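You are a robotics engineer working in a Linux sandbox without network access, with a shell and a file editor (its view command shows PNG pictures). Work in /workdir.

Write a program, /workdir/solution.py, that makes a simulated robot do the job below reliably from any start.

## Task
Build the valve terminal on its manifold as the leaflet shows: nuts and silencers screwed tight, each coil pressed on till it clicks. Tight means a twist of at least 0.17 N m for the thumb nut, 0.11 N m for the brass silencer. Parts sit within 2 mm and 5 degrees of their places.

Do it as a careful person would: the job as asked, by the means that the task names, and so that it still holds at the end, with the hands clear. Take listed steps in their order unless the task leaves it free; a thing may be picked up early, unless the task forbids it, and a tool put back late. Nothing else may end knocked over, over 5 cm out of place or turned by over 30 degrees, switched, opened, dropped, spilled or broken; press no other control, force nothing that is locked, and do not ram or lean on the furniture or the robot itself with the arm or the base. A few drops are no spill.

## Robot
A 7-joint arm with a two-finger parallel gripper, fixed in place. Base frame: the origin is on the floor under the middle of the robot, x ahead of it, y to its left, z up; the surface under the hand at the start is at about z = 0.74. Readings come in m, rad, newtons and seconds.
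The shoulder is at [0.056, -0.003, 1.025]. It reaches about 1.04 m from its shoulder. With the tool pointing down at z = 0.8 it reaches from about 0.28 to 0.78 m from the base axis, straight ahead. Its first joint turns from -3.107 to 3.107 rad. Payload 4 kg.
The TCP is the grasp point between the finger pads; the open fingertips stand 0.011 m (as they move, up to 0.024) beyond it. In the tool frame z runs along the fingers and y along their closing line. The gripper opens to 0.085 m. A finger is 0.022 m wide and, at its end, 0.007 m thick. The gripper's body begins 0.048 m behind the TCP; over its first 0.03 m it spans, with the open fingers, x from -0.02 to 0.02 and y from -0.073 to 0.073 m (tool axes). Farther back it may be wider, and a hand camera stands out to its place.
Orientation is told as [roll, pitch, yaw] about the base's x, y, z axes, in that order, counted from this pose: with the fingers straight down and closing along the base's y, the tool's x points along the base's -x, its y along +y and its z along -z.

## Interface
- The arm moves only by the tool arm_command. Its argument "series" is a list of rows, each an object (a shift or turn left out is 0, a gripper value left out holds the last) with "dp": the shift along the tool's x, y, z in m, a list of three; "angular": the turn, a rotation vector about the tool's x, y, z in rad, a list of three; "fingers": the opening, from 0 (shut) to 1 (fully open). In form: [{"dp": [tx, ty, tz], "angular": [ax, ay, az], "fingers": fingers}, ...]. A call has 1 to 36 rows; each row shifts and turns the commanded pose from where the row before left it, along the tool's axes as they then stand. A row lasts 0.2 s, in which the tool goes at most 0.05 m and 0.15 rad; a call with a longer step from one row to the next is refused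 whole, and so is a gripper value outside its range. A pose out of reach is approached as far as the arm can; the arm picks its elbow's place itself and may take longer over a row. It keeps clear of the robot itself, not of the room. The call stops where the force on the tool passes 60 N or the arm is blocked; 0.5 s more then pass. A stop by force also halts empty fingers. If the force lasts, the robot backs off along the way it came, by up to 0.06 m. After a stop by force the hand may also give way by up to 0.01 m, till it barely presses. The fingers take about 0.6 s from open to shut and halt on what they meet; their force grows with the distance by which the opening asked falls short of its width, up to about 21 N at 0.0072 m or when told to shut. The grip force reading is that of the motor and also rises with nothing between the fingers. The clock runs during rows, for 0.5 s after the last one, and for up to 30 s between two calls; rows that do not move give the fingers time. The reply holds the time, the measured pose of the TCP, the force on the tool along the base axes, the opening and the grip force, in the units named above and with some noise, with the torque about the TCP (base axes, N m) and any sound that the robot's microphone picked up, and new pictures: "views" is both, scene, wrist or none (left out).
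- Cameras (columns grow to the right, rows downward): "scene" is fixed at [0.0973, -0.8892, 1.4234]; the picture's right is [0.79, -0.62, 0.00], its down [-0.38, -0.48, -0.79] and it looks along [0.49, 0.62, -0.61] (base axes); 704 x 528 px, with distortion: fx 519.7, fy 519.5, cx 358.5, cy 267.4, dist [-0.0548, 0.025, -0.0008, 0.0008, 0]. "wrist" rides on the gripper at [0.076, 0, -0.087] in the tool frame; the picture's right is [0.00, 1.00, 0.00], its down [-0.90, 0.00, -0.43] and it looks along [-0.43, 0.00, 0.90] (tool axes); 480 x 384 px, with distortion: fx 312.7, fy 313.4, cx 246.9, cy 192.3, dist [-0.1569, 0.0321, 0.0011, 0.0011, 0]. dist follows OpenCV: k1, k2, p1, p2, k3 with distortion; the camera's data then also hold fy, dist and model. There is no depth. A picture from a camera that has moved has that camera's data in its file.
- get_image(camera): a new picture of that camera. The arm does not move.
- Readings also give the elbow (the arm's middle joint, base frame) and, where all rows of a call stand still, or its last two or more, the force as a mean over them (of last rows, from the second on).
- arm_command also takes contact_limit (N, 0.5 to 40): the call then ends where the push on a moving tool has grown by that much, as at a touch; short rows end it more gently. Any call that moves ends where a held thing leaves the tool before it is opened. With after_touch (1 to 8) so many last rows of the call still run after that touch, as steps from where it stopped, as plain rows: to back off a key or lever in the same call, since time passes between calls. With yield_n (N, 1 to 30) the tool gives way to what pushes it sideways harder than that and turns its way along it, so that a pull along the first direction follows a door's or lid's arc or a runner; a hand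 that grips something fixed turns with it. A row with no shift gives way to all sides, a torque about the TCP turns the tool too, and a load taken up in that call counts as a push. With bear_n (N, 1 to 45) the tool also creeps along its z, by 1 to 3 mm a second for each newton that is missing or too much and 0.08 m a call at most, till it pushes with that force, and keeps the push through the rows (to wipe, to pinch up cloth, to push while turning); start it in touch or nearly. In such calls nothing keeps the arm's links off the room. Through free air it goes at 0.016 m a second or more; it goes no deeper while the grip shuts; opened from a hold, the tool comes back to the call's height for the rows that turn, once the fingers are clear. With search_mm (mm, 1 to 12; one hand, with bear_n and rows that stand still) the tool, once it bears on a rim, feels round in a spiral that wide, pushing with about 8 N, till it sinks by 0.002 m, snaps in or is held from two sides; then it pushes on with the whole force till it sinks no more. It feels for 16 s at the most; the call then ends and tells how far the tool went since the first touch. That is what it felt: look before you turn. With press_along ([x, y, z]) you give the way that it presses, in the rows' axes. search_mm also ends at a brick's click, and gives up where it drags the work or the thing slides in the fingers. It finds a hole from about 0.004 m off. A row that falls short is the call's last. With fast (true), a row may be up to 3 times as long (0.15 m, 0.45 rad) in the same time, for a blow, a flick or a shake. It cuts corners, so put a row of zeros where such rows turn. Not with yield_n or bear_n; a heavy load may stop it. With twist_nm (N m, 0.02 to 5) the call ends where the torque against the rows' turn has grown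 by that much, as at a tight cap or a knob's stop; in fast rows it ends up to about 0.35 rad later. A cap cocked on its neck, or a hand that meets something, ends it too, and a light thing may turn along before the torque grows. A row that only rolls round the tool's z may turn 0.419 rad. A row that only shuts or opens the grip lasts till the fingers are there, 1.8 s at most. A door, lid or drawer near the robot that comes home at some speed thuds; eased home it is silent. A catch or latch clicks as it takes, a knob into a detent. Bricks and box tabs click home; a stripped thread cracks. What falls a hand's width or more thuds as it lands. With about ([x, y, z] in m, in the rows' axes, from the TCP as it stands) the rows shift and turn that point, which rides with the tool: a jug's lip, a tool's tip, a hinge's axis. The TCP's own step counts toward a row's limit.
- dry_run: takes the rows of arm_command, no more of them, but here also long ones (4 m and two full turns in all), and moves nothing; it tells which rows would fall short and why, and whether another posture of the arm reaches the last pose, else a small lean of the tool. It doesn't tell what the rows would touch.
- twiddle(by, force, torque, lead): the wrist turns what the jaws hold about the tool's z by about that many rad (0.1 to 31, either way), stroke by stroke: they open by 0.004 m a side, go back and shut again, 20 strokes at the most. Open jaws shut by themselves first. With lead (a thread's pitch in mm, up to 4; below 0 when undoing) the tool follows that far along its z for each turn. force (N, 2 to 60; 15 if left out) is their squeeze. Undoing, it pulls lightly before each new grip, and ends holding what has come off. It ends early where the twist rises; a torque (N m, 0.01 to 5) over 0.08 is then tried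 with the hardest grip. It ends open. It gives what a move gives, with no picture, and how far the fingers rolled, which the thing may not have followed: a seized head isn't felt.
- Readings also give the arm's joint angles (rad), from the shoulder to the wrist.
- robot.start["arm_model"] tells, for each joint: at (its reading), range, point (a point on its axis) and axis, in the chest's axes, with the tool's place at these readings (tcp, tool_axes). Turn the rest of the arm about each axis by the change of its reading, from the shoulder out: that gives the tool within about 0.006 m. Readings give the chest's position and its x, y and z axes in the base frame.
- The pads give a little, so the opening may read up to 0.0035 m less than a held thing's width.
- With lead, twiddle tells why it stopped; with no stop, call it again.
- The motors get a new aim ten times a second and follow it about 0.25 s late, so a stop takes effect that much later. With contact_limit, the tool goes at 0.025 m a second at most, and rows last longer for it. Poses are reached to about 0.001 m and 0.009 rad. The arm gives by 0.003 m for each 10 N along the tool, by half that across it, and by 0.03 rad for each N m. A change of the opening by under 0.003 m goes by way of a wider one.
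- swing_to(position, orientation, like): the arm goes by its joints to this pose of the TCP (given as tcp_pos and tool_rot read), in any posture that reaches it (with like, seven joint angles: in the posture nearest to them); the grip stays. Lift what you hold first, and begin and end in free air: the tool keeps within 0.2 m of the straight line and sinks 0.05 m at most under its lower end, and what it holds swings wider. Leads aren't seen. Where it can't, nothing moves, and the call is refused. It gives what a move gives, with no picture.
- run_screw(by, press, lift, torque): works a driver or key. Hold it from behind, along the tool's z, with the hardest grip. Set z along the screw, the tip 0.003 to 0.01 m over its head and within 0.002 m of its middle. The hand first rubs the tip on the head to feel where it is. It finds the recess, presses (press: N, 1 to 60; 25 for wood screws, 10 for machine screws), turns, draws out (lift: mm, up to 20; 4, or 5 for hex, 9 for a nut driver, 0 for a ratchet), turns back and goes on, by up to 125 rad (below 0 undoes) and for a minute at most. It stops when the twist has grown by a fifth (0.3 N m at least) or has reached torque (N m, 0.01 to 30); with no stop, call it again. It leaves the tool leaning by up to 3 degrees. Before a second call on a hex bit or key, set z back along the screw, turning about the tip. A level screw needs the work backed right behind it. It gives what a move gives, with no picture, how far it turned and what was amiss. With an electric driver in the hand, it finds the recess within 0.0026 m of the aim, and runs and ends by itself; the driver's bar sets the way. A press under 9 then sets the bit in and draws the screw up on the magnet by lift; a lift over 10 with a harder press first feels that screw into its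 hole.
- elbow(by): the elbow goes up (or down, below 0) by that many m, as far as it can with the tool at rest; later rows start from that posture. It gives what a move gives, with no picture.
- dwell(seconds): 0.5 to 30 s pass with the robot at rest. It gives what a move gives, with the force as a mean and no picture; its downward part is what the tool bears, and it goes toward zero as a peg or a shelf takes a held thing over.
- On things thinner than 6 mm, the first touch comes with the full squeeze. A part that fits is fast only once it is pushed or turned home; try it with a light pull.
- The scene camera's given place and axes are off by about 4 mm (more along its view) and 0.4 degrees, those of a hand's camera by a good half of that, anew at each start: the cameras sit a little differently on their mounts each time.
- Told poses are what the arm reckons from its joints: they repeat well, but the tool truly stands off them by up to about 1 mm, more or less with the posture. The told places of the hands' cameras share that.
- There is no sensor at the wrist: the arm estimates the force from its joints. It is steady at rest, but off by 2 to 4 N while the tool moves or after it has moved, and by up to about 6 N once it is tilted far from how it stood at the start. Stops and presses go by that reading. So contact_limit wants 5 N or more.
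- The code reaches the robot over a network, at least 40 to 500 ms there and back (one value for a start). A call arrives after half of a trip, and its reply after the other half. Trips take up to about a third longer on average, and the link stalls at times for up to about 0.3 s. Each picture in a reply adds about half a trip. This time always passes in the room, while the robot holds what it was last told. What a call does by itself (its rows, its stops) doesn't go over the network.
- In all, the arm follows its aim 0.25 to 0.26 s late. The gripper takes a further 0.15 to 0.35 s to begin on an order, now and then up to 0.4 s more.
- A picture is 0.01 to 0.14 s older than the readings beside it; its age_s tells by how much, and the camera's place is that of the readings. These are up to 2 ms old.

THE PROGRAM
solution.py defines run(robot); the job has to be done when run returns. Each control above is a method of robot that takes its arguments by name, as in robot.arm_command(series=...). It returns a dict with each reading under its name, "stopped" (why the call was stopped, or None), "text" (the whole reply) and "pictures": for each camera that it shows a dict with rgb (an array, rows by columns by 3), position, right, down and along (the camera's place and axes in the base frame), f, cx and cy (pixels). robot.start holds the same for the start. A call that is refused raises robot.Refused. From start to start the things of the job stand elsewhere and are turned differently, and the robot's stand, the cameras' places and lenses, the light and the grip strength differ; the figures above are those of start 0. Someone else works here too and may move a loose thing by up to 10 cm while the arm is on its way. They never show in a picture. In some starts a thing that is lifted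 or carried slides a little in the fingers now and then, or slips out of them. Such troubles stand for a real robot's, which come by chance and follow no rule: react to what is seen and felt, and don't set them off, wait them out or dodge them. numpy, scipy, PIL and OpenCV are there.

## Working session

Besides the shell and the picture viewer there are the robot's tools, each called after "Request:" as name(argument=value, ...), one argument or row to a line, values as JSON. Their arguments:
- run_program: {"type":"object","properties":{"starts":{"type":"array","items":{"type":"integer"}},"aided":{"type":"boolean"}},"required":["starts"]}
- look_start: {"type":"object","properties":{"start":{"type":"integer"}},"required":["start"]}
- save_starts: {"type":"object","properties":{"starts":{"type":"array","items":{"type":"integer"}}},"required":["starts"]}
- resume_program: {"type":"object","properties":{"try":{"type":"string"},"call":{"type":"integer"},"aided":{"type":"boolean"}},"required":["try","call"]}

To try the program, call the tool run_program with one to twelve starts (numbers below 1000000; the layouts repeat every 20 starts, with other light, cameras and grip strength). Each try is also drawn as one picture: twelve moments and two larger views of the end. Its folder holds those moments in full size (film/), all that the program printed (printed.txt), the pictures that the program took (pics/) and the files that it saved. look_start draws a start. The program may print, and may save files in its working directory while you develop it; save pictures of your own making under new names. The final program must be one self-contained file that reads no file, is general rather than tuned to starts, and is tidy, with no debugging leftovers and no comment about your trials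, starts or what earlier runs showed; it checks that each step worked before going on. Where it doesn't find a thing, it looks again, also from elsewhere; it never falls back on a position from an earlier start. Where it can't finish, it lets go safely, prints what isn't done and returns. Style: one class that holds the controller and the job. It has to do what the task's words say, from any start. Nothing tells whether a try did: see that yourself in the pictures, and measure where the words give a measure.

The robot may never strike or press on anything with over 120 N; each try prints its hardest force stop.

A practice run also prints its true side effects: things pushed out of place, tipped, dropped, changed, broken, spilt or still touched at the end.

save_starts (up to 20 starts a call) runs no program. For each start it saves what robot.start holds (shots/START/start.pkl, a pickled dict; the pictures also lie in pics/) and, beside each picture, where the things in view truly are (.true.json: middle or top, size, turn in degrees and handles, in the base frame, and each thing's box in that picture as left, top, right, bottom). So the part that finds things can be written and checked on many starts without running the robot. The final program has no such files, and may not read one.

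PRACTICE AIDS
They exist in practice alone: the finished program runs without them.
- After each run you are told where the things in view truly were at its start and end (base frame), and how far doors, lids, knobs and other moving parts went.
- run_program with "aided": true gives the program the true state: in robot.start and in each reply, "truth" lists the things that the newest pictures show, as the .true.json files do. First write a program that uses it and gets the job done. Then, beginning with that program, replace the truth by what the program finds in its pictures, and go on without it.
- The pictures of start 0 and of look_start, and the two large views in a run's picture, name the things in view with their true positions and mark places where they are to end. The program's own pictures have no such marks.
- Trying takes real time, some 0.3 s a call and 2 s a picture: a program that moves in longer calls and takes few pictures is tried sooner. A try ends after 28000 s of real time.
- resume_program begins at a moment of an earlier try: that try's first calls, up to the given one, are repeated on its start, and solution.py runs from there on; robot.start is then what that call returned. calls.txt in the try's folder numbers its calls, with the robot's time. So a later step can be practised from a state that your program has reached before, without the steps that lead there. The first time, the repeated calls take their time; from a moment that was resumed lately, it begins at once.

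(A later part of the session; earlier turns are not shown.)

```bash
cd /workdir && cat src/1_head.py
```

```text
"""Builds the pneumatic valve terminal on its manifold, in the order of the leaflet.

The wrist camera is calibrated on the manifold's hole pattern.  Parts are found by fitting
their shapes to the pictures, gripped where a model of the hand clears everything around
them, measured again in the fingers and fed onto their seats by touch.  A part that lies,
stands on its head or is only reached with a leaning hand is first stood on a free spot.

Lengths are in millimetres and angles in radians; a pose is a 4 x 4 matrix.
"""
from contextlib import suppress
from functools import lru_cache
from itertools import product
from types import SimpleNamespace as Record

import cv2
import numpy as np
from numpy.linalg import inv, norm
from scipy.optimize import least_squares
from scipy.spatial.transform import Rotation

X, Y, Z = np.eye(3)
PI = np.pi


# ---------------------------------------------------------------------------- geometry

def shift(x=0.0, y=0.0, z=0.0):
    pose = np.eye(4)
    pose[:3, 3] = x, y, z
    return pose


def turn(rotation_vector):
    pose = np.eye(4)
    pose[:3, :3] = cv2.Rodrigues(np.array(rotation_vector, float))[0]
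    return pose


def rotation_of(pose):
    return Rotation.from_matrix(pose[:3, :3]).as_rotvec()


def angle_between(a, b):
    return np.arctan2(norm(np.cross(a, b)), a @ b)


def turn_onto(a, b):
    """The shortest rotation vector that takes the direction a to b."""
    return unit(np.cross(a, b)) * angle_between(a, b)


def moved_to(pose, position):
    pose = pose.copy()
    pose[:3, 3] = position
    return pose


def apply(pose, points):
    return np.asarray(points, float) @ pose[:3, :3].T + pose[:3, 3]


def unit(vectors):
    return vectors / np.maximum(norm(vectors, axis=-1, keepdims=True), 1e-12)


def wrap(angle):
    return (angle + PI) % (2 * PI) - PI


def ramp(value, low, high):
    return np.clip((value - low) / (high - low), 0, 1)


def box(x, y, z, colour=None, rounded=False):
    """A solid block; each extent is a (from, to) pair, or one number for both ways."""
    low, high = np.array([sorted(e) if np.ndim(e) else (-e, e) for e in (x, y, z)], float).T
    return Record(pose=shift(*(low + high) / 2), half=(high - low) / 2, colour=colour,
                  rounded=rounded)


def rod(radius, z, colour=None, x=0.0, y=0.0):
    """A solid upright cylinder."""
    return box((x - radius, x + radius), (y - radius, y + radius), z, colour, rounded=True)


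def spot(radius, z, colour=None, x=0.0):
    """A hole's mouth or a round mark on a level face."""
    return rod(radius, (z - 0.02, z + 0.02), colour, x)


def placed(pose, solids):
    return [Record(**{**vars(s), "pose": pose @ s.pose}) for s in solids]


def distance(solids, points, far=60.0):
    """Signed distance from each point to the nearest solid, at most `far`."""
    flat = points.reshape(-1, 3)
    nearest = np.full(len(flat), far)
    low, high = flat.min(0) - far, flat.max(0) + far
    for s in solids:
        centre, axes = s.pose[:3, 3], s.pose[:3, :3]
        extent = np.abs(axes) @ s.half
        if (centre + extent < low).any() or (centre - extent > high).any():
            continue
        x, y, z = np.abs(axes.T @ (flat - centre).T)
        if s.rounded:
            side = np.hypot(x, y) - s.half[0]
        else:
            side = _outside(x - s.half[0], y - s.half[1])
        nearest = np.minimum(nearest, _outside(side, z - s.half[2]))
    return nearest.reshape(points.shape[:-1])


def _outside(a, b):
    return np.where((a > 0) & (b > 0), np.sqrt(a * a + b * b), np.maximum(a, b))


def trace(solids, eye, points):
    """At what share of the way to each point the ray from the eye meets a solid, and which."""
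    shares, indices = np.full(len(points), np.inf), np.full(len(points), -1)
    rays = points - eye
    for index, s in enumerate(solids):
        origin = (eye - s.pose[:3, 3]) @ s.pose[:3, :3]
        ray = s.pose[:3, :3].T @ rays.T + 1e-9
        middle, spread = -origin[:, None] / ray, s.half[:, None] / np.abs(ray)
        if s.rounded:
            square = ray[0] ** 2 + ray[1] ** 2
            middle[:2] = -(origin[:2] @ ray[:2]) / square
            inside = middle[0] ** 2 - (origin[:2] @ origin[:2] - s.half[0] ** 2) / square
            spread[:2] = np.sqrt(np.maximum(inside, 0))
        enters, leaves = (middle - spread).max(0), (middle + spread).min(0)
        hit = (enters < leaves) & (enters > 0) & (enters < shares)
        shares[hit], indices[hit] = enters[hit], index
    return shares, indices


def edges(solids, eye, spacing):
    """Points along the solids' edges and outlines as seen from the eye, with the edges' ways."""
    points, ways = [], []
    for s in solids:
        half, lines = s.half + 0.01, []
        if s.rounded:
            angles = np.linspace(0, 2 * PI, max(14, int(6 * half[0] / spacing)), endpoint=False)
            ring = np.c_[np.cos(angles), np.sin(angles), 0 * angles]
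            for z in (-half[2], half[2]) if half[2] > 0.5 else (half[2] * np.sign(
                    (eye - s.pose[:3, 3]) @ s.pose[:3, 2]),):
                points.append(apply(s.pose, ring * half + z * Z))
                ways.append(ring[:, [1, 0, 2]] * (-1, 1, 1) @ s.pose[:3, :3].T)
            x, y, _ = (eye - s.pose[:3, 3]) @ s.pose[:3, :3]
            spread = np.arccos(min(half[0] / max(np.hypot(x, y), 1e-6), 1))
            lines = [(np.array([np.cos(a), np.sin(a), 0]), 2)
                     for a in np.arctan2(y, x) + np.array([spread, -spread])]
        else:
            lines = [(np.roll((0, a, b), k), k) for k in range(3) for a in (-1, 1) for b in (-1, 1)]
        for middle, k in lines:
            count = min(int(2 * half[k] / spacing), 24)
            ticks = (2 * np.arange(count) + 1 - count) / max(count, 1)
            points.append(apply(s.pose, (middle + np.outer(ticks, np.eye(3)[k])) * half))
            ways.append(np.broadcast_to(s.pose[:3, k], (count, 3)))
    return np.concatenate(points), np.concatenate(ways)


def skin(solids, spacing):
    """Points spread over the surfaces of the solids."""
    points = []
    for s in solids:
        ticks = [np.linspace(-1, 1, int(2 * h / spacing) + 2) for h in s.half]
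        grid = np.stack(np.meshgrid(*ticks), -1).reshape(-1, 3)
        grid = grid[np.abs(grid).max(1) == 1]
        if s.rounded:
            grid[:, :2] = unit(grid[:, :2]) * np.abs(grid[:, :2]).max(1, keepdims=True)
        points.append(apply(s.pose, grid * s.half))
    return np.concatenate(points)


# ---------------------------------------------------------------------------- the robot

DOWN = turn(PI * Y)
SHOULDER = np.array([60.0, 0.0, 1025.0])
UPPER_ARM, FOREARM, HAND_LENGTH = 420.8, 314.3, 309.5
NEAREST, REACH = 285.0, 724.0
HOME = np.array([440.0, 0.0, 1050.0])
FULLY_OPEN = 85.0
CAMERA_AT = np.array([76.0, 0.0, -87.0])
CAMERA_SIGHT = unit(np.array([-0.31, 0.0, 0.95]))
HOVER, RELEASE = 45.0, 8
ROW_SHIFT, ROW_TURN, ROW_ROLL, ROWS_PER_CALL = 46.0, 0.145, 0.41, 36


def fingertip(opening):
    """How far the fingertips stand beyond the TCP."""
    return np.sqrt(57.15 ** 2 - (opening / 2 - 5.5) ** 2) - 32.4


def finger_solids(opening):
    pad, tip = opening / 2, fingertip(opening)
    solids = []
    for side in (-1, 1):
        solids += [box(11, (side * pad, side * (pad + 7)), (tip - 38, tip)),
                   box(8, (side * (pad + 7), side * (pad + 13.5)), (tip - 38, tip - 6.5)),
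                   box(14, (side * pad, side * (pad + 20)), (tip - 45, tip - 38)),
                   box(18, (side * pad, side * (pad + 33)), (tip - 56, tip - 45)),
                   box(20, (0, side * min(pad + 43, 74)), (-50, tip - 56))]
    return solids


HAND_BODY = [box(20, 74, (-100, -50)), rod(40, (-200, -100)), rod(48, (-350, -200)),
             box((-57, -30), 22, (-121, -83)), box((37, 100), 16, (-125, -82)),
             box((37, 81), 50, (-168, -136))]
BODY_POINTS = skin(HAND_BODY, 14)


@lru_cache(maxsize=None)
def finger_points(opening, spacing):
    return skin(finger_solids(min(opening, FULLY_OPEN)), spacing)


# ---------------------------------------------------------------------------- the parts
# A part's frame lies in the middle of its foot, with z up and x along its length.

def valve_shape(colour):
    return [box(31.8, 10.8, (0, 26), colour), rod(3.6, (26, 46), x=19), spot(3, 26, "yellow", -26)]


SHAPES = {
    "seal plate": [box(31.9, 10.9, (0, 4), "green")]
    + [spot(2.8, z, x=x) for x in (-23, -11, 0, 11, 23) for z in (0, 4)],
    "blue valve": valve_shape("blue"),
    "red valve": valve_shape("red"),
    "blanking block": [box(31.85, 10.9, (0, 26), "dark")],
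    "clamp bar": [box(120.8, 8.85, (0, 8), "yellow")]
    + [spot(3.5, z, x=x) for x in (-110, 110) for z in (0, 8)],
    "thumb nut": [rod(11.8, (6, 18), "knurl"), rod(6.8, (0, 6)),
                  spot(3.1, 18, "hole"), spot(3.3, 0, "hole")],
    "solenoid coil": [rod(10.7, (0, 14.5), "dark"), rod(10.8, (14.5, 20), "yellow"),
                      rod(10.65, (20, 27), "dark"), rod(4.1, (27, 31))],
    "brass silencer": [rod(9.85, (17, 39.5), "brown"), rod(10.3, (7.5, 17)), rod(5, (0, 7.5)),
                       rod(8, (30, 42), "brown")],
}
NEEDED = {"seal plate": 5, "clamp bar": 1, "blue valve": 2, "red valve": 2, "brass silencer": 2,
          "solenoid coil": 4, "blanking block": 1, "thumb nut": 2}
FLAT_PARTS = ("seal plate", "clamp bar")
GOOD_MATCH = 0.68
FAIR_MATCH = {kind: 0.6 if kind == "thumb nut" else 0.5 for kind in NEEDED}
SKINS = {kind: skin(shape, 4.0) for kind, shape in SHAPES.items()}
MIDDLES = {kind: (points.min(0) + points.max(0)) / 2 for kind, points in SKINS.items()}

# Each colour as log(red / green) + j log(blue / green) against the bench, with its spread of hue.
HUES = {"green": (-0.73 - 0.5j, 0.3), "blue": (-0.42 + 0.53j, 0.35), "red": (0.95 - 0.1j, 0.3),
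        "yellow": (0.15 - 0.85j, 0.16), "brown": (0.32 - 0.48j, 0.13)}

# Patches on and around a nut's side: weight, radius, and offsets across and along from its head.
KNURL_PATCHES = ((0.75, 12, np.linspace(-11, 11, 12), (-4, -2, 0, 2, 4)),
                 (0.35, 6.8, (-4, -2, 0, 2, 4), (-8.5, -9.5, -10.5)),
                 (-0.35, 6.8, (-4, -2, 0, 2, 4), (8.5, 9.5, 10.5)),
                 (-0.3, 0, (-10.5, 10.5), (-11, -9.5, 9.5, 11)),
                 (-0.45, 0, (-16.5, -15, 15, 16.5), (-4, 0, 4)))


def is_round(kind):
    return SHAPES[kind][0].rounded


def middle_of(part):
    return apply(part.pose, MIDDLES[part.kind])


def rest_attitudes(kind):
    """The ways a part may rest."""
    def spun(tilt, count, span=2 * PI):
        return [turn(k * span / count * Z) @ turn(tilt) for k in range(count)]

    if is_round(kind):
        return [np.eye(4), turn(PI * Y)] + spun(PI / 2 * Y, 16) + spun(PI / 4 * Y, 10)
    if "valve" in kind:
        return spun(0 * X, 24)
    return spun(0 * X, 48 if kind == "clamp bar" else 12, PI)


def look_alikes(part):
    """Other poses in which the part's main body would take about the same room."""
    if part.kind in FLAT_PARTS:
        turns = []
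    elif is_round(part.kind):
        turns = [turn(PI * Y)]
    elif part.kind == "blanking block":
        turns = [turn(PI / 2 * X)]
    else:
        turns = [turn(a * PI * Z) @ turn(b * PI / 2 * X) for a in (0, 1) for b in range(4)][1:]
    heights = {"thumb nut": (9, 12), "solenoid coil": (13.5,), "brass silencer": (25,)}
    poses = [part.pose @ shift(z=z) @ t @ shift(z=-z)
             for t in turns for z in heights.get(part.kind, (13,))]
    return [pose for pose in poses if pose[2, 2] > -0.7 or is_round(part.kind)]


def twins(kind, pose):
    """The poses that can't be told from this one."""
    if "valve" in kind:
        return [pose]
    if not is_round(kind):
        return [pose, pose @ turn(PI * Z)]
    first = np.arctan2(pose[2, 1], pose[2, 0])
    return [pose @ turn((first + k * PI / 12) * Z) for k in range(24)]


def list_grips(width, spins, centre, asides, depths, steepest, cost=0.0, flat=False, waist=None):
    """Tool poses in a part's frame, the fingertips aside of and past a centre (x, z).

    `asides` and `depths` stand in the order of preference, and `steepest` counts steps of
    15 degrees.  A round part must have enough of its `waist` (from, to) between the pads.
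    """
    grips = []
    for spin, (i, aside), (k, depth), pitch in product(
            spins, enumerate(asides), enumerate(depths), np.arange(-steepest, steepest + 1) * PI / 12):
        slant = turn(pitch * Y) @ shift(aside) if waist else shift(aside) @ turn(pitch * Y)
        tips = (shift(centre[0], 0, centre[1]) @ turn(spin * PI * Z) @ DOWN @ slant
                @ shift(z=depth - flat * 11 * abs(np.tan(pitch))))
        price = cost + (0.4 + 0.5 * flat) * ((i + 1) // 2) + 0.3 * k + (2 + 4 * flat) * abs(pitch)
        if waist:
            x, _, z = apply(inv(tips), np.arange(waist[0] + 0.5, waist[1])[:, None] * Z).T
            contact = np.sum((np.abs(x) < 10.5) & (z < -0.5))
            price += 3 * ramp(contact, 11, 5) if contact >= 5 else np.inf
        final = pitch == aside == 0 if waist else abs(pitch) < 0.55 and centre[0] == 0
        if price < np.inf:
            grips.append(Record(pose=tips @ shift(z=-fingertip(width)), width=width, cost=price,
                                anchor=apply(tips, (0, 0, -3)), final=final))
    return grips


def block_grips(ways_round):
    return (list_grips(64, (0.5, -0.5)[:ways_round], (0, 13), [0], (2, -2, -6), 9)
            + list_grips(22, (0, 1)[:ways_round], (0, 13), (0, -15, 15), (2, -3, -6), 4, 0.6))


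VALVE_GRIPS = block_grips(2) + list_grips(8, np.arange(16) / 8, (19, 36), [0], [0], 4, 3.0)
GRIPS = {
    "seal plate": list_grips(22, [0], (0, 4), (0, -14, 14), [3.6], 3, flat=True)
    + list_grips(64, [0.5], (0, 4), [0], [3.6], 3, 3.0, flat=True),
    "clamp bar": list_grips(18, [0], (0, 8), (22, 0, 42, -22, -42), [7.5], 2, flat=True),
    "blue valve": VALVE_GRIPS, "red valve": VALVE_GRIPS, "blanking block": block_grips(1),
    "thumb nut": list_grips(24, [0], (0, 12), (0, -6, 6), (5, 2.5, 0, -2.5), 9, waist=(6, 18)),
    "solenoid coil": list_grips(22, [0], (0, 14), (0, -6, 6), (1, 4, -3), 9, waist=(0, 27)),
    "brass silencer": list_grips(20, [0], (0, 27), (0, -6, 6), (2, -1, -4), 9, waist=(17, 42)),
}


# ---------------------------------------------------------------------------- the station
# The station's frame lies in the middle of the manifold's top face, with x towards the
# fittings at its back and y towards valve place 1.

TABLE_HEIGHT = 740.0
TABLE, BOARD = -34.0, -26.0
RESTS = {"seal plate": -18.0, "clamp bar": -16.0}
PLACES = (76, 38, 0, -38, -76)
VALVE_ORDER = ("blue valve", "red valve", "blanking block", "blue valve", "red valve")
AIR_HOLES = np.array([(x, y, 0.0) for y in PLACES for x in (-11, 0, 11)])
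STUDS = ((-10, -110), (-10, 110))
PORTS = ((18, 148), (18, -148))
MANIFOLD = ([box(57, 178, (TABLE, BOARD), "ground"), box(38, 130, (BOARD, 0)),
             box(38, (130, 166), (BOARD, 0), "dark"), box(38, (-166, -130), (BOARD, 0), "dark"),
             box((38, 56), 90, (-21, -9), "blue")]
            + [box((x - 2.5, x + 2.5), (y - 2.5, y + 2.5), (0, 12))
               for y in PLACES for x in (-23, 23)]
            + [rod(4, (BOARD, BOARD + 1), x=x, y=y) for x in (-48, 48) for y in (-170, 170)]
            + [rod(3.5, (0, 48), x=x, y=y) for x, y in STUDS])
SURVEY = ((-170, 0), (-170, 190), (-170, 380), (20, 400), (200, 350), (60, 210), (60, -200),
          (210, -330), (20, -380), (-170, -380), (-170, -190))

# How high over its seat a part meets what guides it, and how high it rests once it is guided.
LEAD_IN = {"seal plate": (12, 0.8), "blue valve": (8, 0), "red valve": (8, 0),
           "blanking block": (8, 0), "clamp bar": (18, 0), "thumb nut": (9.5, 5.6),
           "solenoid coil": (20, 1.5), "brass silencer": (7, 3.3)}

# For each threaded part: its width, how high over its foot the fingertips turn it, and the
# twist (N m) that it has to bear.
THREADS = {"thumb nut": Record(width=24, tips=5, twist=0.17),
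           "brass silencer": Record(width=20, tips=29, twist=0.11)}
PITCH, STROKE = 1.0, 5.6
NEIGHBOURS = [box((-110, 170), (-900, -470), (TABLE, 0), "mixed"),
              box((70, 170), (-900, -480), (TABLE, 90), "mixed")]

# The leaflet in its own frame, the rack in that of its seal plates and the board in the bar's.
LEAFLET_POSE = shift(205, 0, TABLE) @ turn(0.524 * Y)
LEAFLET = ([box((-5, 10), 214, (0, 305), "mixed")]
           + placed(turn(-0.524 * Y), [box((0, 160), 214, (0, 3), "mixed")]))
RACK = [box(40, 106, (-16, -8), "dark"), box(17, 104, (-8, -0.5))]
FITTINGS_BOARD = ([box(125, (-158, 22), (-18, -10), "ground")]
                  + [box((x - 4, x + 4), 17, (-10, -0.5)) for x in (-70, 70)]
                  + [rod(10, (-10, -2), x=x, y=-77) for x in (-80, -35)])
```

```bash
cd /workdir && cat src/2_arm.py
```

```text
class Unfinished(Exception):
    """The job can't go on."""


class ValveTerminalJob:
    """The arm's controller, its eyes and the assembly job."""

    def __init__(self, robot):
        self.robot = robot
        self.clicked = False
        self._note(robot.start)
        self.aim = self.tool.copy()
        self.mount = np.eye(4)
        self.white = None
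        self.station = None
        self.fixtures = {}
        self.parts = []
        self.held = None
        self.doubts = []

    # ------------------------------------------------------------------------ moving

    def _note(self, reply):
        self.reply = reply
        attitude = turn(Rotation.from_euler("xyz", reply["tool_rot"]).as_rotvec()) @ DOWN
        self.tool = moved_to(attitude, 1000 * np.array(reply["tcp_pos"]))
        self.opening = float(np.clip(1000 * reply["width"], 0, FULLY_OPEN))
        self.clicked |= any(line.startswith("heard") and ("snap" in line or "click" in line)
                            for line in reply["text"].splitlines())
        return reply

    def _follow(self, poses, opening=None, **options):
        """Sends one row for each pose; False if the arm was stopped or fell short."""
        for first in range(0, len(poses), ROWS_PER_CALL):
            rows = []
            for pose in poses[first:first + ROWS_PER_CALL]:
                step = inv(self.aim) @ pose
                rows.append({"dp": (step[:3, 3] / 1000).tolist(),
                             "angular": rotation_of(step).tolist()})
                self.aim = pose
            if opening is not None:
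                rows[0]["fingers"] = opening / FULLY_OPEN
            stopped = self._note(self.robot.arm_command(series=rows, **options))["stopped"]
            lag = inv(self.aim) @ self.tool
            if stopped or norm(lag[:3, 3]) > 15 or norm(rotation_of(lag)) > 0.15:
                self.aim = self.tool.copy()
                return False
        if norm(self.reply["contact_force"]) < 4:
            gain = 1.0 if norm(lag[:3, 3]) > 3 or norm(rotation_of(lag)) > 0.02 else 0.4
            self.aim = self.aim @ shift(*gain * lag[:3, 3]) @ turn(gain * rotation_of(lag))
        return True

    @staticmethod
    def _wrist(tool):
        """The wrist's distance from the shoulder and its three angles, with the elbow up."""
        wrist = apply(tool, -HAND_LENGTH * Z) - SHOULDER
        span = norm(wrist)
        along = wrist / span
        above = unit(Z - along * along[2])
        forward = min((span ** 2 + UPPER_ARM ** 2 - FOREARM ** 2) / (2 * span), UPPER_ARM)
        elbow = forward * along + np.sqrt(UPPER_ARM ** 2 - forward ** 2) * above
        forearm = unit(wrist - elbow)
        hinge = unit(np.cross(forearm, tool[:3, 2]))
        return Record(span=span, swivel=angle_between(hinge, np.cross(Z, along)),
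                      bend=angle_between(forearm, tool[:3, 2]),
                      roll=np.arctan2(hinge @ tool[:3, 0], -hinge @ tool[:3, 1]))

    def _reaches(self, tool):
        wrist = self._wrist(tool)
        return (NEAREST <= wrist.span <= REACH and wrist.swivel < 1.8 and 0.28 < wrist.bend < 1.98
                and abs(wrist.roll) < 2.85)

    @staticmethod
    def _within_reach(tool):
        """The pose, moved level towards the robot or away from it as the arm's length asks."""
        wrist = apply(tool, -HAND_LENGTH * Z) - SHOULDER
        limits = np.sqrt(np.maximum(np.array([NEAREST, REACH]) ** 2 - wrist[2] ** 2, 0))
        return shift(*np.clip(norm(wrist[:2]), *limits) * unit(wrist[:2]) - wrist[:2]) @ tool

    @staticmethod
    def _lean_and_yaw(tool):
        lean = turn_onto(-Z, tool[:3, 2])
        level = turn(-lean) @ tool
        return lean, np.arctan2(-level[0, 1], level[1, 1])

    def _line(self, start, goal, stride=ROW_SHIFT):
        """Poses along a straight line, turning the way round that the wrist's roll allows."""
        (lean0, yaw0), (lean1, yaw1) = self._lean_and_yaw(start), self._lean_and_yaw(goal)
        travel = goal[:3, 3] - start[:3, 3]

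        def between(share, spin):
            attitude = turn(lean0 + share * (lean1 - lean0)) @ turn((yaw0 + share * spin) * Z)
            return moved_to(attitude @ DOWN, start[:3, 3] + share * travel)

        spin = wrap(yaw1 - yaw0)
        if abs(spin) > 0.05 or norm(travel[:2]) > 20:
            rolls = [self._wrist(between(s, spin)).roll for s in np.linspace(0, 1, 9)]
            roll = np.unwrap([self.reply["joint angles"][6]] + rolls)[-1]
            spin -= roll - wrap(roll)
        count = int(max(norm(travel) / stride, (abs(spin) + norm(lean1 - lean0)) / ROW_TURN)) + 1
        return [between(k / count, spin) for k in range(1, count + 1)]

    def _slide(self, goal, stride=ROW_SHIFT, **options):
        return self._follow(self._line(self.aim, goal, stride), **options)

    def _settle(self, goal):
        """Goes slowly to a pose nearby, and corrects what the arm falls short by."""
        self._slide(goal, 5.0)
        for _ in range(2):
            if norm(self.tool[:2, 3] - goal[:2, 3]) > 0.35:
                self._slide(goal)

    def _roll(self, angle, pitch=0.0, stride=ROW_ROLL, **options):
        """Turns the tool about its z, and follows a thread of this pitch."""
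        count = int(abs(angle) / stride) + 1
        return self._follow([self.aim @ turn(a * Z) @ shift(z=pitch * a / (2 * PI))
                             for a in np.linspace(0, angle, count + 1)[1:]], **options)

    def _grip(self, opening):
        self._note(self.robot.arm_command(series=[{"fingers": min(opening / FULLY_OPEN, 1.0)}]))

    def _obstacles(self, without=None):
        solids = [s for group in self.fixtures.values() for s in group]
        for part in self.parts:
            if part is not without and part is not self.held:
                solids += placed(part.pose, SHAPES[part.kind])
        return solids

    def _route(self, goal, opening):
        """Rows to a pose: straight if that is free, else over the top, else round the front."""
        points = np.vstack([finger_points(round(max(self.opening, opening or 0)), 11), BODY_POINTS])
        if self.held:
            points = np.vstack([points, skin(placed(self.held.grip, SHAPES[self.held.kind]), 11)])
        solids = self._obstacles()

        def room(pose):
            return distance(solids, apply(pose, points), 15.0).min()

        def is_free(pose):
            wrist = self._wrist(pose)
            return wrist.bend >= least_bend and wrist.swivel < 1.9 and room(pose) >= least_room

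        def raised(pose, height, back=0.0, upright=False):
            if upright:
                pose = moved_to(turn(-self._lean_and_yaw(pose)[0]) @ pose, pose[:3, 3])
            rise = max(TABLE_HEIGHT + height - pose[2, 3], 0)
            return self._within_reach(shift(*-back * unit(pose[:2, 3]), rise) @ pose)

        least_room = min(14.0, room(self.aim) - 0.5, room(goal) - 0.5)
        least_bend = min(0.45, self._wrist(self.aim).bend - 0.03, self._wrist(goal).bend - 0.03)
        routes = [[goal]]
        for height, *middle in ((90,), (90, 0, True), (165, 0, True), (165, 100, True),
                                (220, 200, True)):
            routes.append([raised(self.aim, height), raised(self.aim, height, *middle),
                           raised(goal, height, *middle), raised(goal, height), goal])
        for corners in routes:
            poses = [self.aim]
            for corner in corners:
                if norm(corner - poses[-1]) > 1e-6 or corner is goal:
                    poses += [self._within_reach(p) for p in self._line(poses[-1], corner, 42)]
            if all(map(is_free, poses[1:-1] + [(a + b) / 2 for a, b in zip(poses, poses[1:])])):
                break
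        path = [poses[0]]
        for pose in poses[1:]:
            far = norm(pose[:3, 3] - path[-1][:3, 3]) > ROW_SHIFT
            path += self._line(path[-1], pose) if far else [pose]
        return path[1:]

    def _travel(self, goal, opening=None):
        """Goes to a pose through free air, in the arm's usual posture; False if it can't."""
        for attempt in range(2):
            if attempt:
                self._go_home()
            arrived = self._follow(self._route(goal, opening), opening)
            _, _, elbow_swing, _, _, wrist_bend, _ = self.reply["joint angles"]
            if arrived and wrist_bend > 0:
                if abs(elbow_swing) > 0.6 and abs(self._wrist(self.tool).roll) < 2.6:
                    self._note(self.robot.elbow(by=0.3))
                return True
        return False

    def _go_home(self):
        """Lifts the hand clear and swings it to the bench's front, elbow up and wrist mid-way."""
        self.aim = self.tool.copy()
        self._follow([self._within_reach(shift(z=rise) @ self.tool)
                      for rise in np.arange(0, max(HOME[2] - self.tool[2, 3], 1), 25.0)])
        bearing = float(np.arctan2(self.tool[1, 3], self.tool[0, 3]))
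        with suppress(self.robot.Refused):
            self._note(self.robot.swing_to(
                position=(apply(turn(bearing * Z), HOME) / 1000).tolist(),
                orientation=[0, 0, wrap(bearing + PI)], like=[bearing, 0.3, 0, 1.5, 0, 1.3, 0]))
        self.aim = self.tool.copy()

    # ------------------------------------------------------------------------ seeing

    def _view(self, picture, on_wrist=True):
        told = np.eye(4)
        u, _, v = np.linalg.svd(np.array([picture[k] for k in ("right", "down", "along")]).T)
        told[:3, :3], told[:3, 3] = u @ v, 1000 * np.array(picture["position"])
        lens = np.array([[picture["f"], 0, picture["cx"]],
                         [0, picture.get("fy", picture["f"]), picture["cy"]], [0, 0, 1]])
        return Record(rgb=np.asarray(picture["rgb"]), told=told, lens=lens, tool=self.tool,
                      pose=told @ self.mount if on_wrist else told, opening=self.opening,
                      dist=np.array(picture.get("dist", np.zeros(5)), float), on_wrist=on_wrist)

    def _snap(self):
        """A wrist picture with the arm at rest."""
        self._note(self.robot.dwell(seconds=0.5))
        view = self._view(self.robot.get_image(camera="wrist")["pictures"]["wrist"])
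        if self.white is not None:
            self._prepare(view)
        return view

    @staticmethod
    def _project(view, points, pose=None):
        pose = view.pose if pose is None else pose
        local = (points - pose[:3, 3]) @ pose[:3, :3]
        x, y = np.moveaxis(local[..., :2] / np.maximum(local[..., 2:], 1.0), -1, 0)
        r2 = np.minimum(x * x + y * y, 2.0)
        k1, k2, p1, p2, k3 = view.dist
        radial = 1 + r2 * (k1 + r2 * (k2 + r2 * k3))
        bent = np.stack([x * (radial + 2 * p1 * y + 2 * p2 * x) + p2 * r2,
                         y * (radial + 2 * p2 * x + 2 * p1 * y) + p1 * r2], -1)
        return np.clip(bent * np.diag(view.lens)[:2] + view.lens[:2, 2], -3000, 3000)

    @staticmethod
    def _at_height(view, pixels, height):
        """Where the rays through the pixels meet a level plane."""
        flat = cv2.undistortPoints(np.array(pixels, float).reshape(-1, 1, 2), view.lens, view.dist)
        rays = np.c_[flat[:, 0], np.ones(len(flat))] @ view.pose[:3, :3].T
        return view.pose[:3, 3] + rays * (height - view.pose[2, 3]) / np.minimum(rays[:, 2:], -0.05)

    def _look(self, target, span, unlike=(), yaws=None, leans=(0.0, 0.3, 0.55, 0.8)):
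        """Looks at a point from about `span` away, from another side than the views `unlike`."""
        outwards = unit(np.r_[target[:2] - SHOULDER[:2], 0])
        roll_now = self.reply["joint angles"][6]
        solids, points = self._obstacles(), np.vstack([finger_points(FULLY_OPEN, 11), BODY_POINTS])
        if yaws is None:
            yaws = self._lean_and_yaw(self.aim)[1] + np.arange(16) * PI / 8
        options = []
        for yaw in yaws:
            for lean in leans:
                attitude = turn(lean * np.cross(outwards, Z)) @ turn(yaw * Z) @ DOWN
                sight = apply(attitude, CAMERA_SIGHT)
                alike = max([sight @ unit(target - v.pose[:3, 3]) for v in unlike], default=0)
                for extra in (0, 30, 70):
                    eye = target - (span + extra) * sight
                    tool = moved_to(attitude, eye - apply(attitude, CAMERA_AT))
                    if self._reaches(tool):
                        wrist = self._wrist(tool)
                        cost = (0.4 * abs(wrist.roll - roll_now) + 2 * ramp(wrist.bend, 0.6, 0.3)
                                + lean + extra / 50 + 4 * (1 + sight[2]) + 3 * ramp(alike, 0.87, 1))
                        options.append((cost, tool, eye))
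        options.sort(key=lambda option: option[0])
        around = target + 13 * np.array([X, -X, Y, -Y])
        exposed = around[distance(solids, around) > 0]
        best = None
        for cost, tool, eye in options:
            if best and cost > best[0]:
                break
            if distance(solids, apply(tool, points), 15.0).min() < 15:
                continue
            if len(exposed):
                rays = exposed[:, None] + np.linspace(0.08, 0.9, 40)[:, None] * (eye - exposed)[:, None]
                cost += 3 * np.mean(distance(solids, rays, 1.0).min(1) < 0)
            if not best or cost < best[0]:
                best = cost, tool
        if not best:
            return None
        self._travel(best[1], FULLY_OPEN)
        return self._snap()

    # ------------------------------------------------------------------------ the manifold

    @staticmethod
    def _dark_dots(view):
        """Centres of small round dark spots on a bright ground."""
        grey = cv2.cvtColor(view.rgb, cv2.COLOR_RGB2GRAY).astype(np.float32)
        disc = cv2.getStructuringElement(cv2.MORPH_ELLIPSE, (19, 19))
        ground = cv2.morphologyEx(grey, cv2.MORPH_CLOSE, disc)
        depth = 1 - grey / np.maximum(ground, 1)
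        mask = (depth > 0.5) & (ground > 0.45 * np.median(grey))
        _, labels, stats, _ = cv2.connectedComponentsWithStats(mask.astype(np.uint8))
        dots = []
        for label, (_, _, w, h, area) in enumerate(stats):
            if 5 <= area <= 200 and area > 0.55 * w * h and max(w, h) <= 2 * min(w, h):
                rows, cols = np.nonzero(cv2.dilate((labels == label).astype(np.uint8), None))
                weights = ramp(depth[rows, cols], 0.15, 0.7)
                dots.append(np.average(np.c_[cols, rows], axis=0, weights=weights))
        return np.array(dots).reshape(-1, 2)

    def _match_manifold(self, view):
        """The station's pose from the pattern of air holes and the two ports, or None."""
        dots = self._dark_dots(view)
        if len(dots) < 10:
            return None
        dots = self._at_height(view, dots, TABLE_HEIGHT - TABLE)
        grey = cv2.GaussianBlur(view.rgb.mean(2).astype(np.float32), (0, 0), 1.5)
        ports = np.array([(side * x, y, 0) for side in (1, -1) for x, y in PORTS])
        best = 9.0, None
        for a, b in np.argwhere(np.abs(norm(dots[:, None] - dots, axis=2) - 152) < 5):
            across = dots[a] - dots[b]
            pose = shift(*(dots[a] + dots[b]) / 2) @ turn(np.arctan2(-across[0], across[1]) * Z)
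            misses = norm(apply(pose, AIR_HOLES)[:, None] - dots, axis=2).min(1)
            shade = self._sample(grey, self._project(view, apply(pose, ports))) + 1
            score = np.exp(-(misses / 2.5) ** 2).sum() + 2 * np.clip(
                np.log(shade[2:] / shade[:2]), -0.7, 0.7).sum()
            if score > best[0]:
                best = score, pose
        return best[1]

    @staticmethod
    def _sample(image, pixels):
        grid = pixels.reshape(len(pixels), -1, 2).astype(np.float32)
        values = cv2.remap(image, grid, None, cv2.INTER_LINEAR, borderMode=cv2.BORDER_REPLICATE)
        return values.reshape(pixels.shape[:-1] + image.shape[2:])

    def _calibrate(self, views):
        """Fits the station's pose and the camera's true mount; tells the holes' mean miss."""
        dots = [self._dark_dots(view) for view in views]

        def poses(p):
            return shift(*p[:3]) @ turn(p[3] * Z), shift(*p[4:7]) @ turn(p[7:])

        def predicted(p):
            station, mount = poses(p)
            return [self._project(v, apply(station, AIR_HOLES), v.told @ mount) for v in views]

        p = np.r_[self.station[:3, 3], rotation_of(self.station)[2],
                  self.mount[:3, 3], rotation_of(self.mount)]
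        for gate in (12.0, 5.0, 2.5):
            matches = []
            for holes, found in zip(predicted(p), dots):
                offsets = np.r_[found, [(-99, -99)]][None] - holes[:, None]
                trials = offsets.reshape(-1, 2)
                trials = np.r_[[(0, 0)], trials[norm(trials, axis=1) < gate]]
                misses = norm(offsets[None] - trials[:, None, None], axis=3)
                misses = misses[np.minimum(misses.min(2), 3).sum(1).argmin()]
                seen = misses.min(1) < 2.5
                matches.append((seen, found[misses.argmin(1)[seen]]))

            def residuals(p):
                errors = [(holes[seen] - found).ravel()
                          for holes, (seen, found) in zip(predicted(p), matches)]
                priors = np.r_[(p[2] - TABLE_HEIGHT + TABLE) / 1.0, p[4:7] / 3, p[7:] / 0.004]
                return np.concatenate(errors + [priors])

            fit = least_squares(residuals, p, loss="soft_l1", x_scale="jac")
            p = fit.x
        self.station, self.mount = poses(p)
        for view in views:
            view.pose = view.told @ self.mount
        return np.sqrt(np.mean(fit.fun[:-7] ** 2)) if len(fit.fun) > 7 + 16 * len(views) else np.inf

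    def _station_hints(self):
        """Where to look for the manifold: by the green seal plates, then all along the bench."""
        view = self._view(self.robot.start["pictures"]["scene"], on_wrist=False)
        rgb = view.rgb / np.median(view.rgb, axis=(0, 1))
        rows, cols = np.nonzero(rgb[..., 1] > 1.4 * rgb[..., [0, 2]].max(2) + 0.05)
        hints = []
        if len(rows):
            green = self._at_height(view, np.c_[cols, rows][::len(rows) // 600 + 1], TABLE_HEIGHT + 20)
            close = norm(green[:, None] - green, axis=2) < 110
            rack = green[close[close.sum(1).argmax()]].mean(0)
            hints.append(rack - 120 * unit(np.r_[rack[:2], 0]))
        return hints + [np.array([560 * np.cos(a), 560 * np.sin(a), TABLE_HEIGHT])
                        for a in (0, 0.4, -0.4, 0.8, -0.8, 1.2, -1.2)]

    def _find_station(self):
        """Finds the manifold and calibrates the camera on it; gives the views that this took."""
        for hint in self._station_hints():
            yaw = np.arctan2(hint[1], hint[0]) + PI
            first = self._look(hint, 350, yaws=yaw + np.array([PI / 2, -PI / 2]))
            self.station = first and self._match_manifold(first)
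            if self.station is None:
                continue
            self.fixtures = {"table": [box(2000, 2000, (0, TABLE_HEIGHT), "ground")],
                             "manifold": placed(self.station, MANIFOLD),
                             "neighbours": placed(self.station, NEIGHBOURS),
                             "leaflet": placed(self.station @ shift(-15) @ LEAFLET_POSE,
                                               [box((0, 90), 310, (0, 310))])}
            side = np.sign(self.reply["joint angles"][6])
            views = [first] + [self._look(self.station[:3, 3], 200, leans=(0.0, 0.2),
                                          yaws=yaw + side * spin * PI * np.array([1, 0.8]))
                               for spin in (0.5, 0.0, -0.5)]
            views = [view for view in views if view]
            if len(views) > 2 and self._calibrate(views) < 0.8:
                self.fixtures["manifold"] = placed(self.station, MANIFOLD)
                self.fixtures["table"] = [box(2000, 2000, (0, self.station[2, 3] + TABLE), "ground")]
                self.white = np.median([view.rgb[::8, ::8] for view in views], axis=(0, 1, 2))
                for view in views:
                    self._prepare(view)
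                return views
            self.mount = np.eye(4)
        raise Unfinished("the manifold wasn't found")
```

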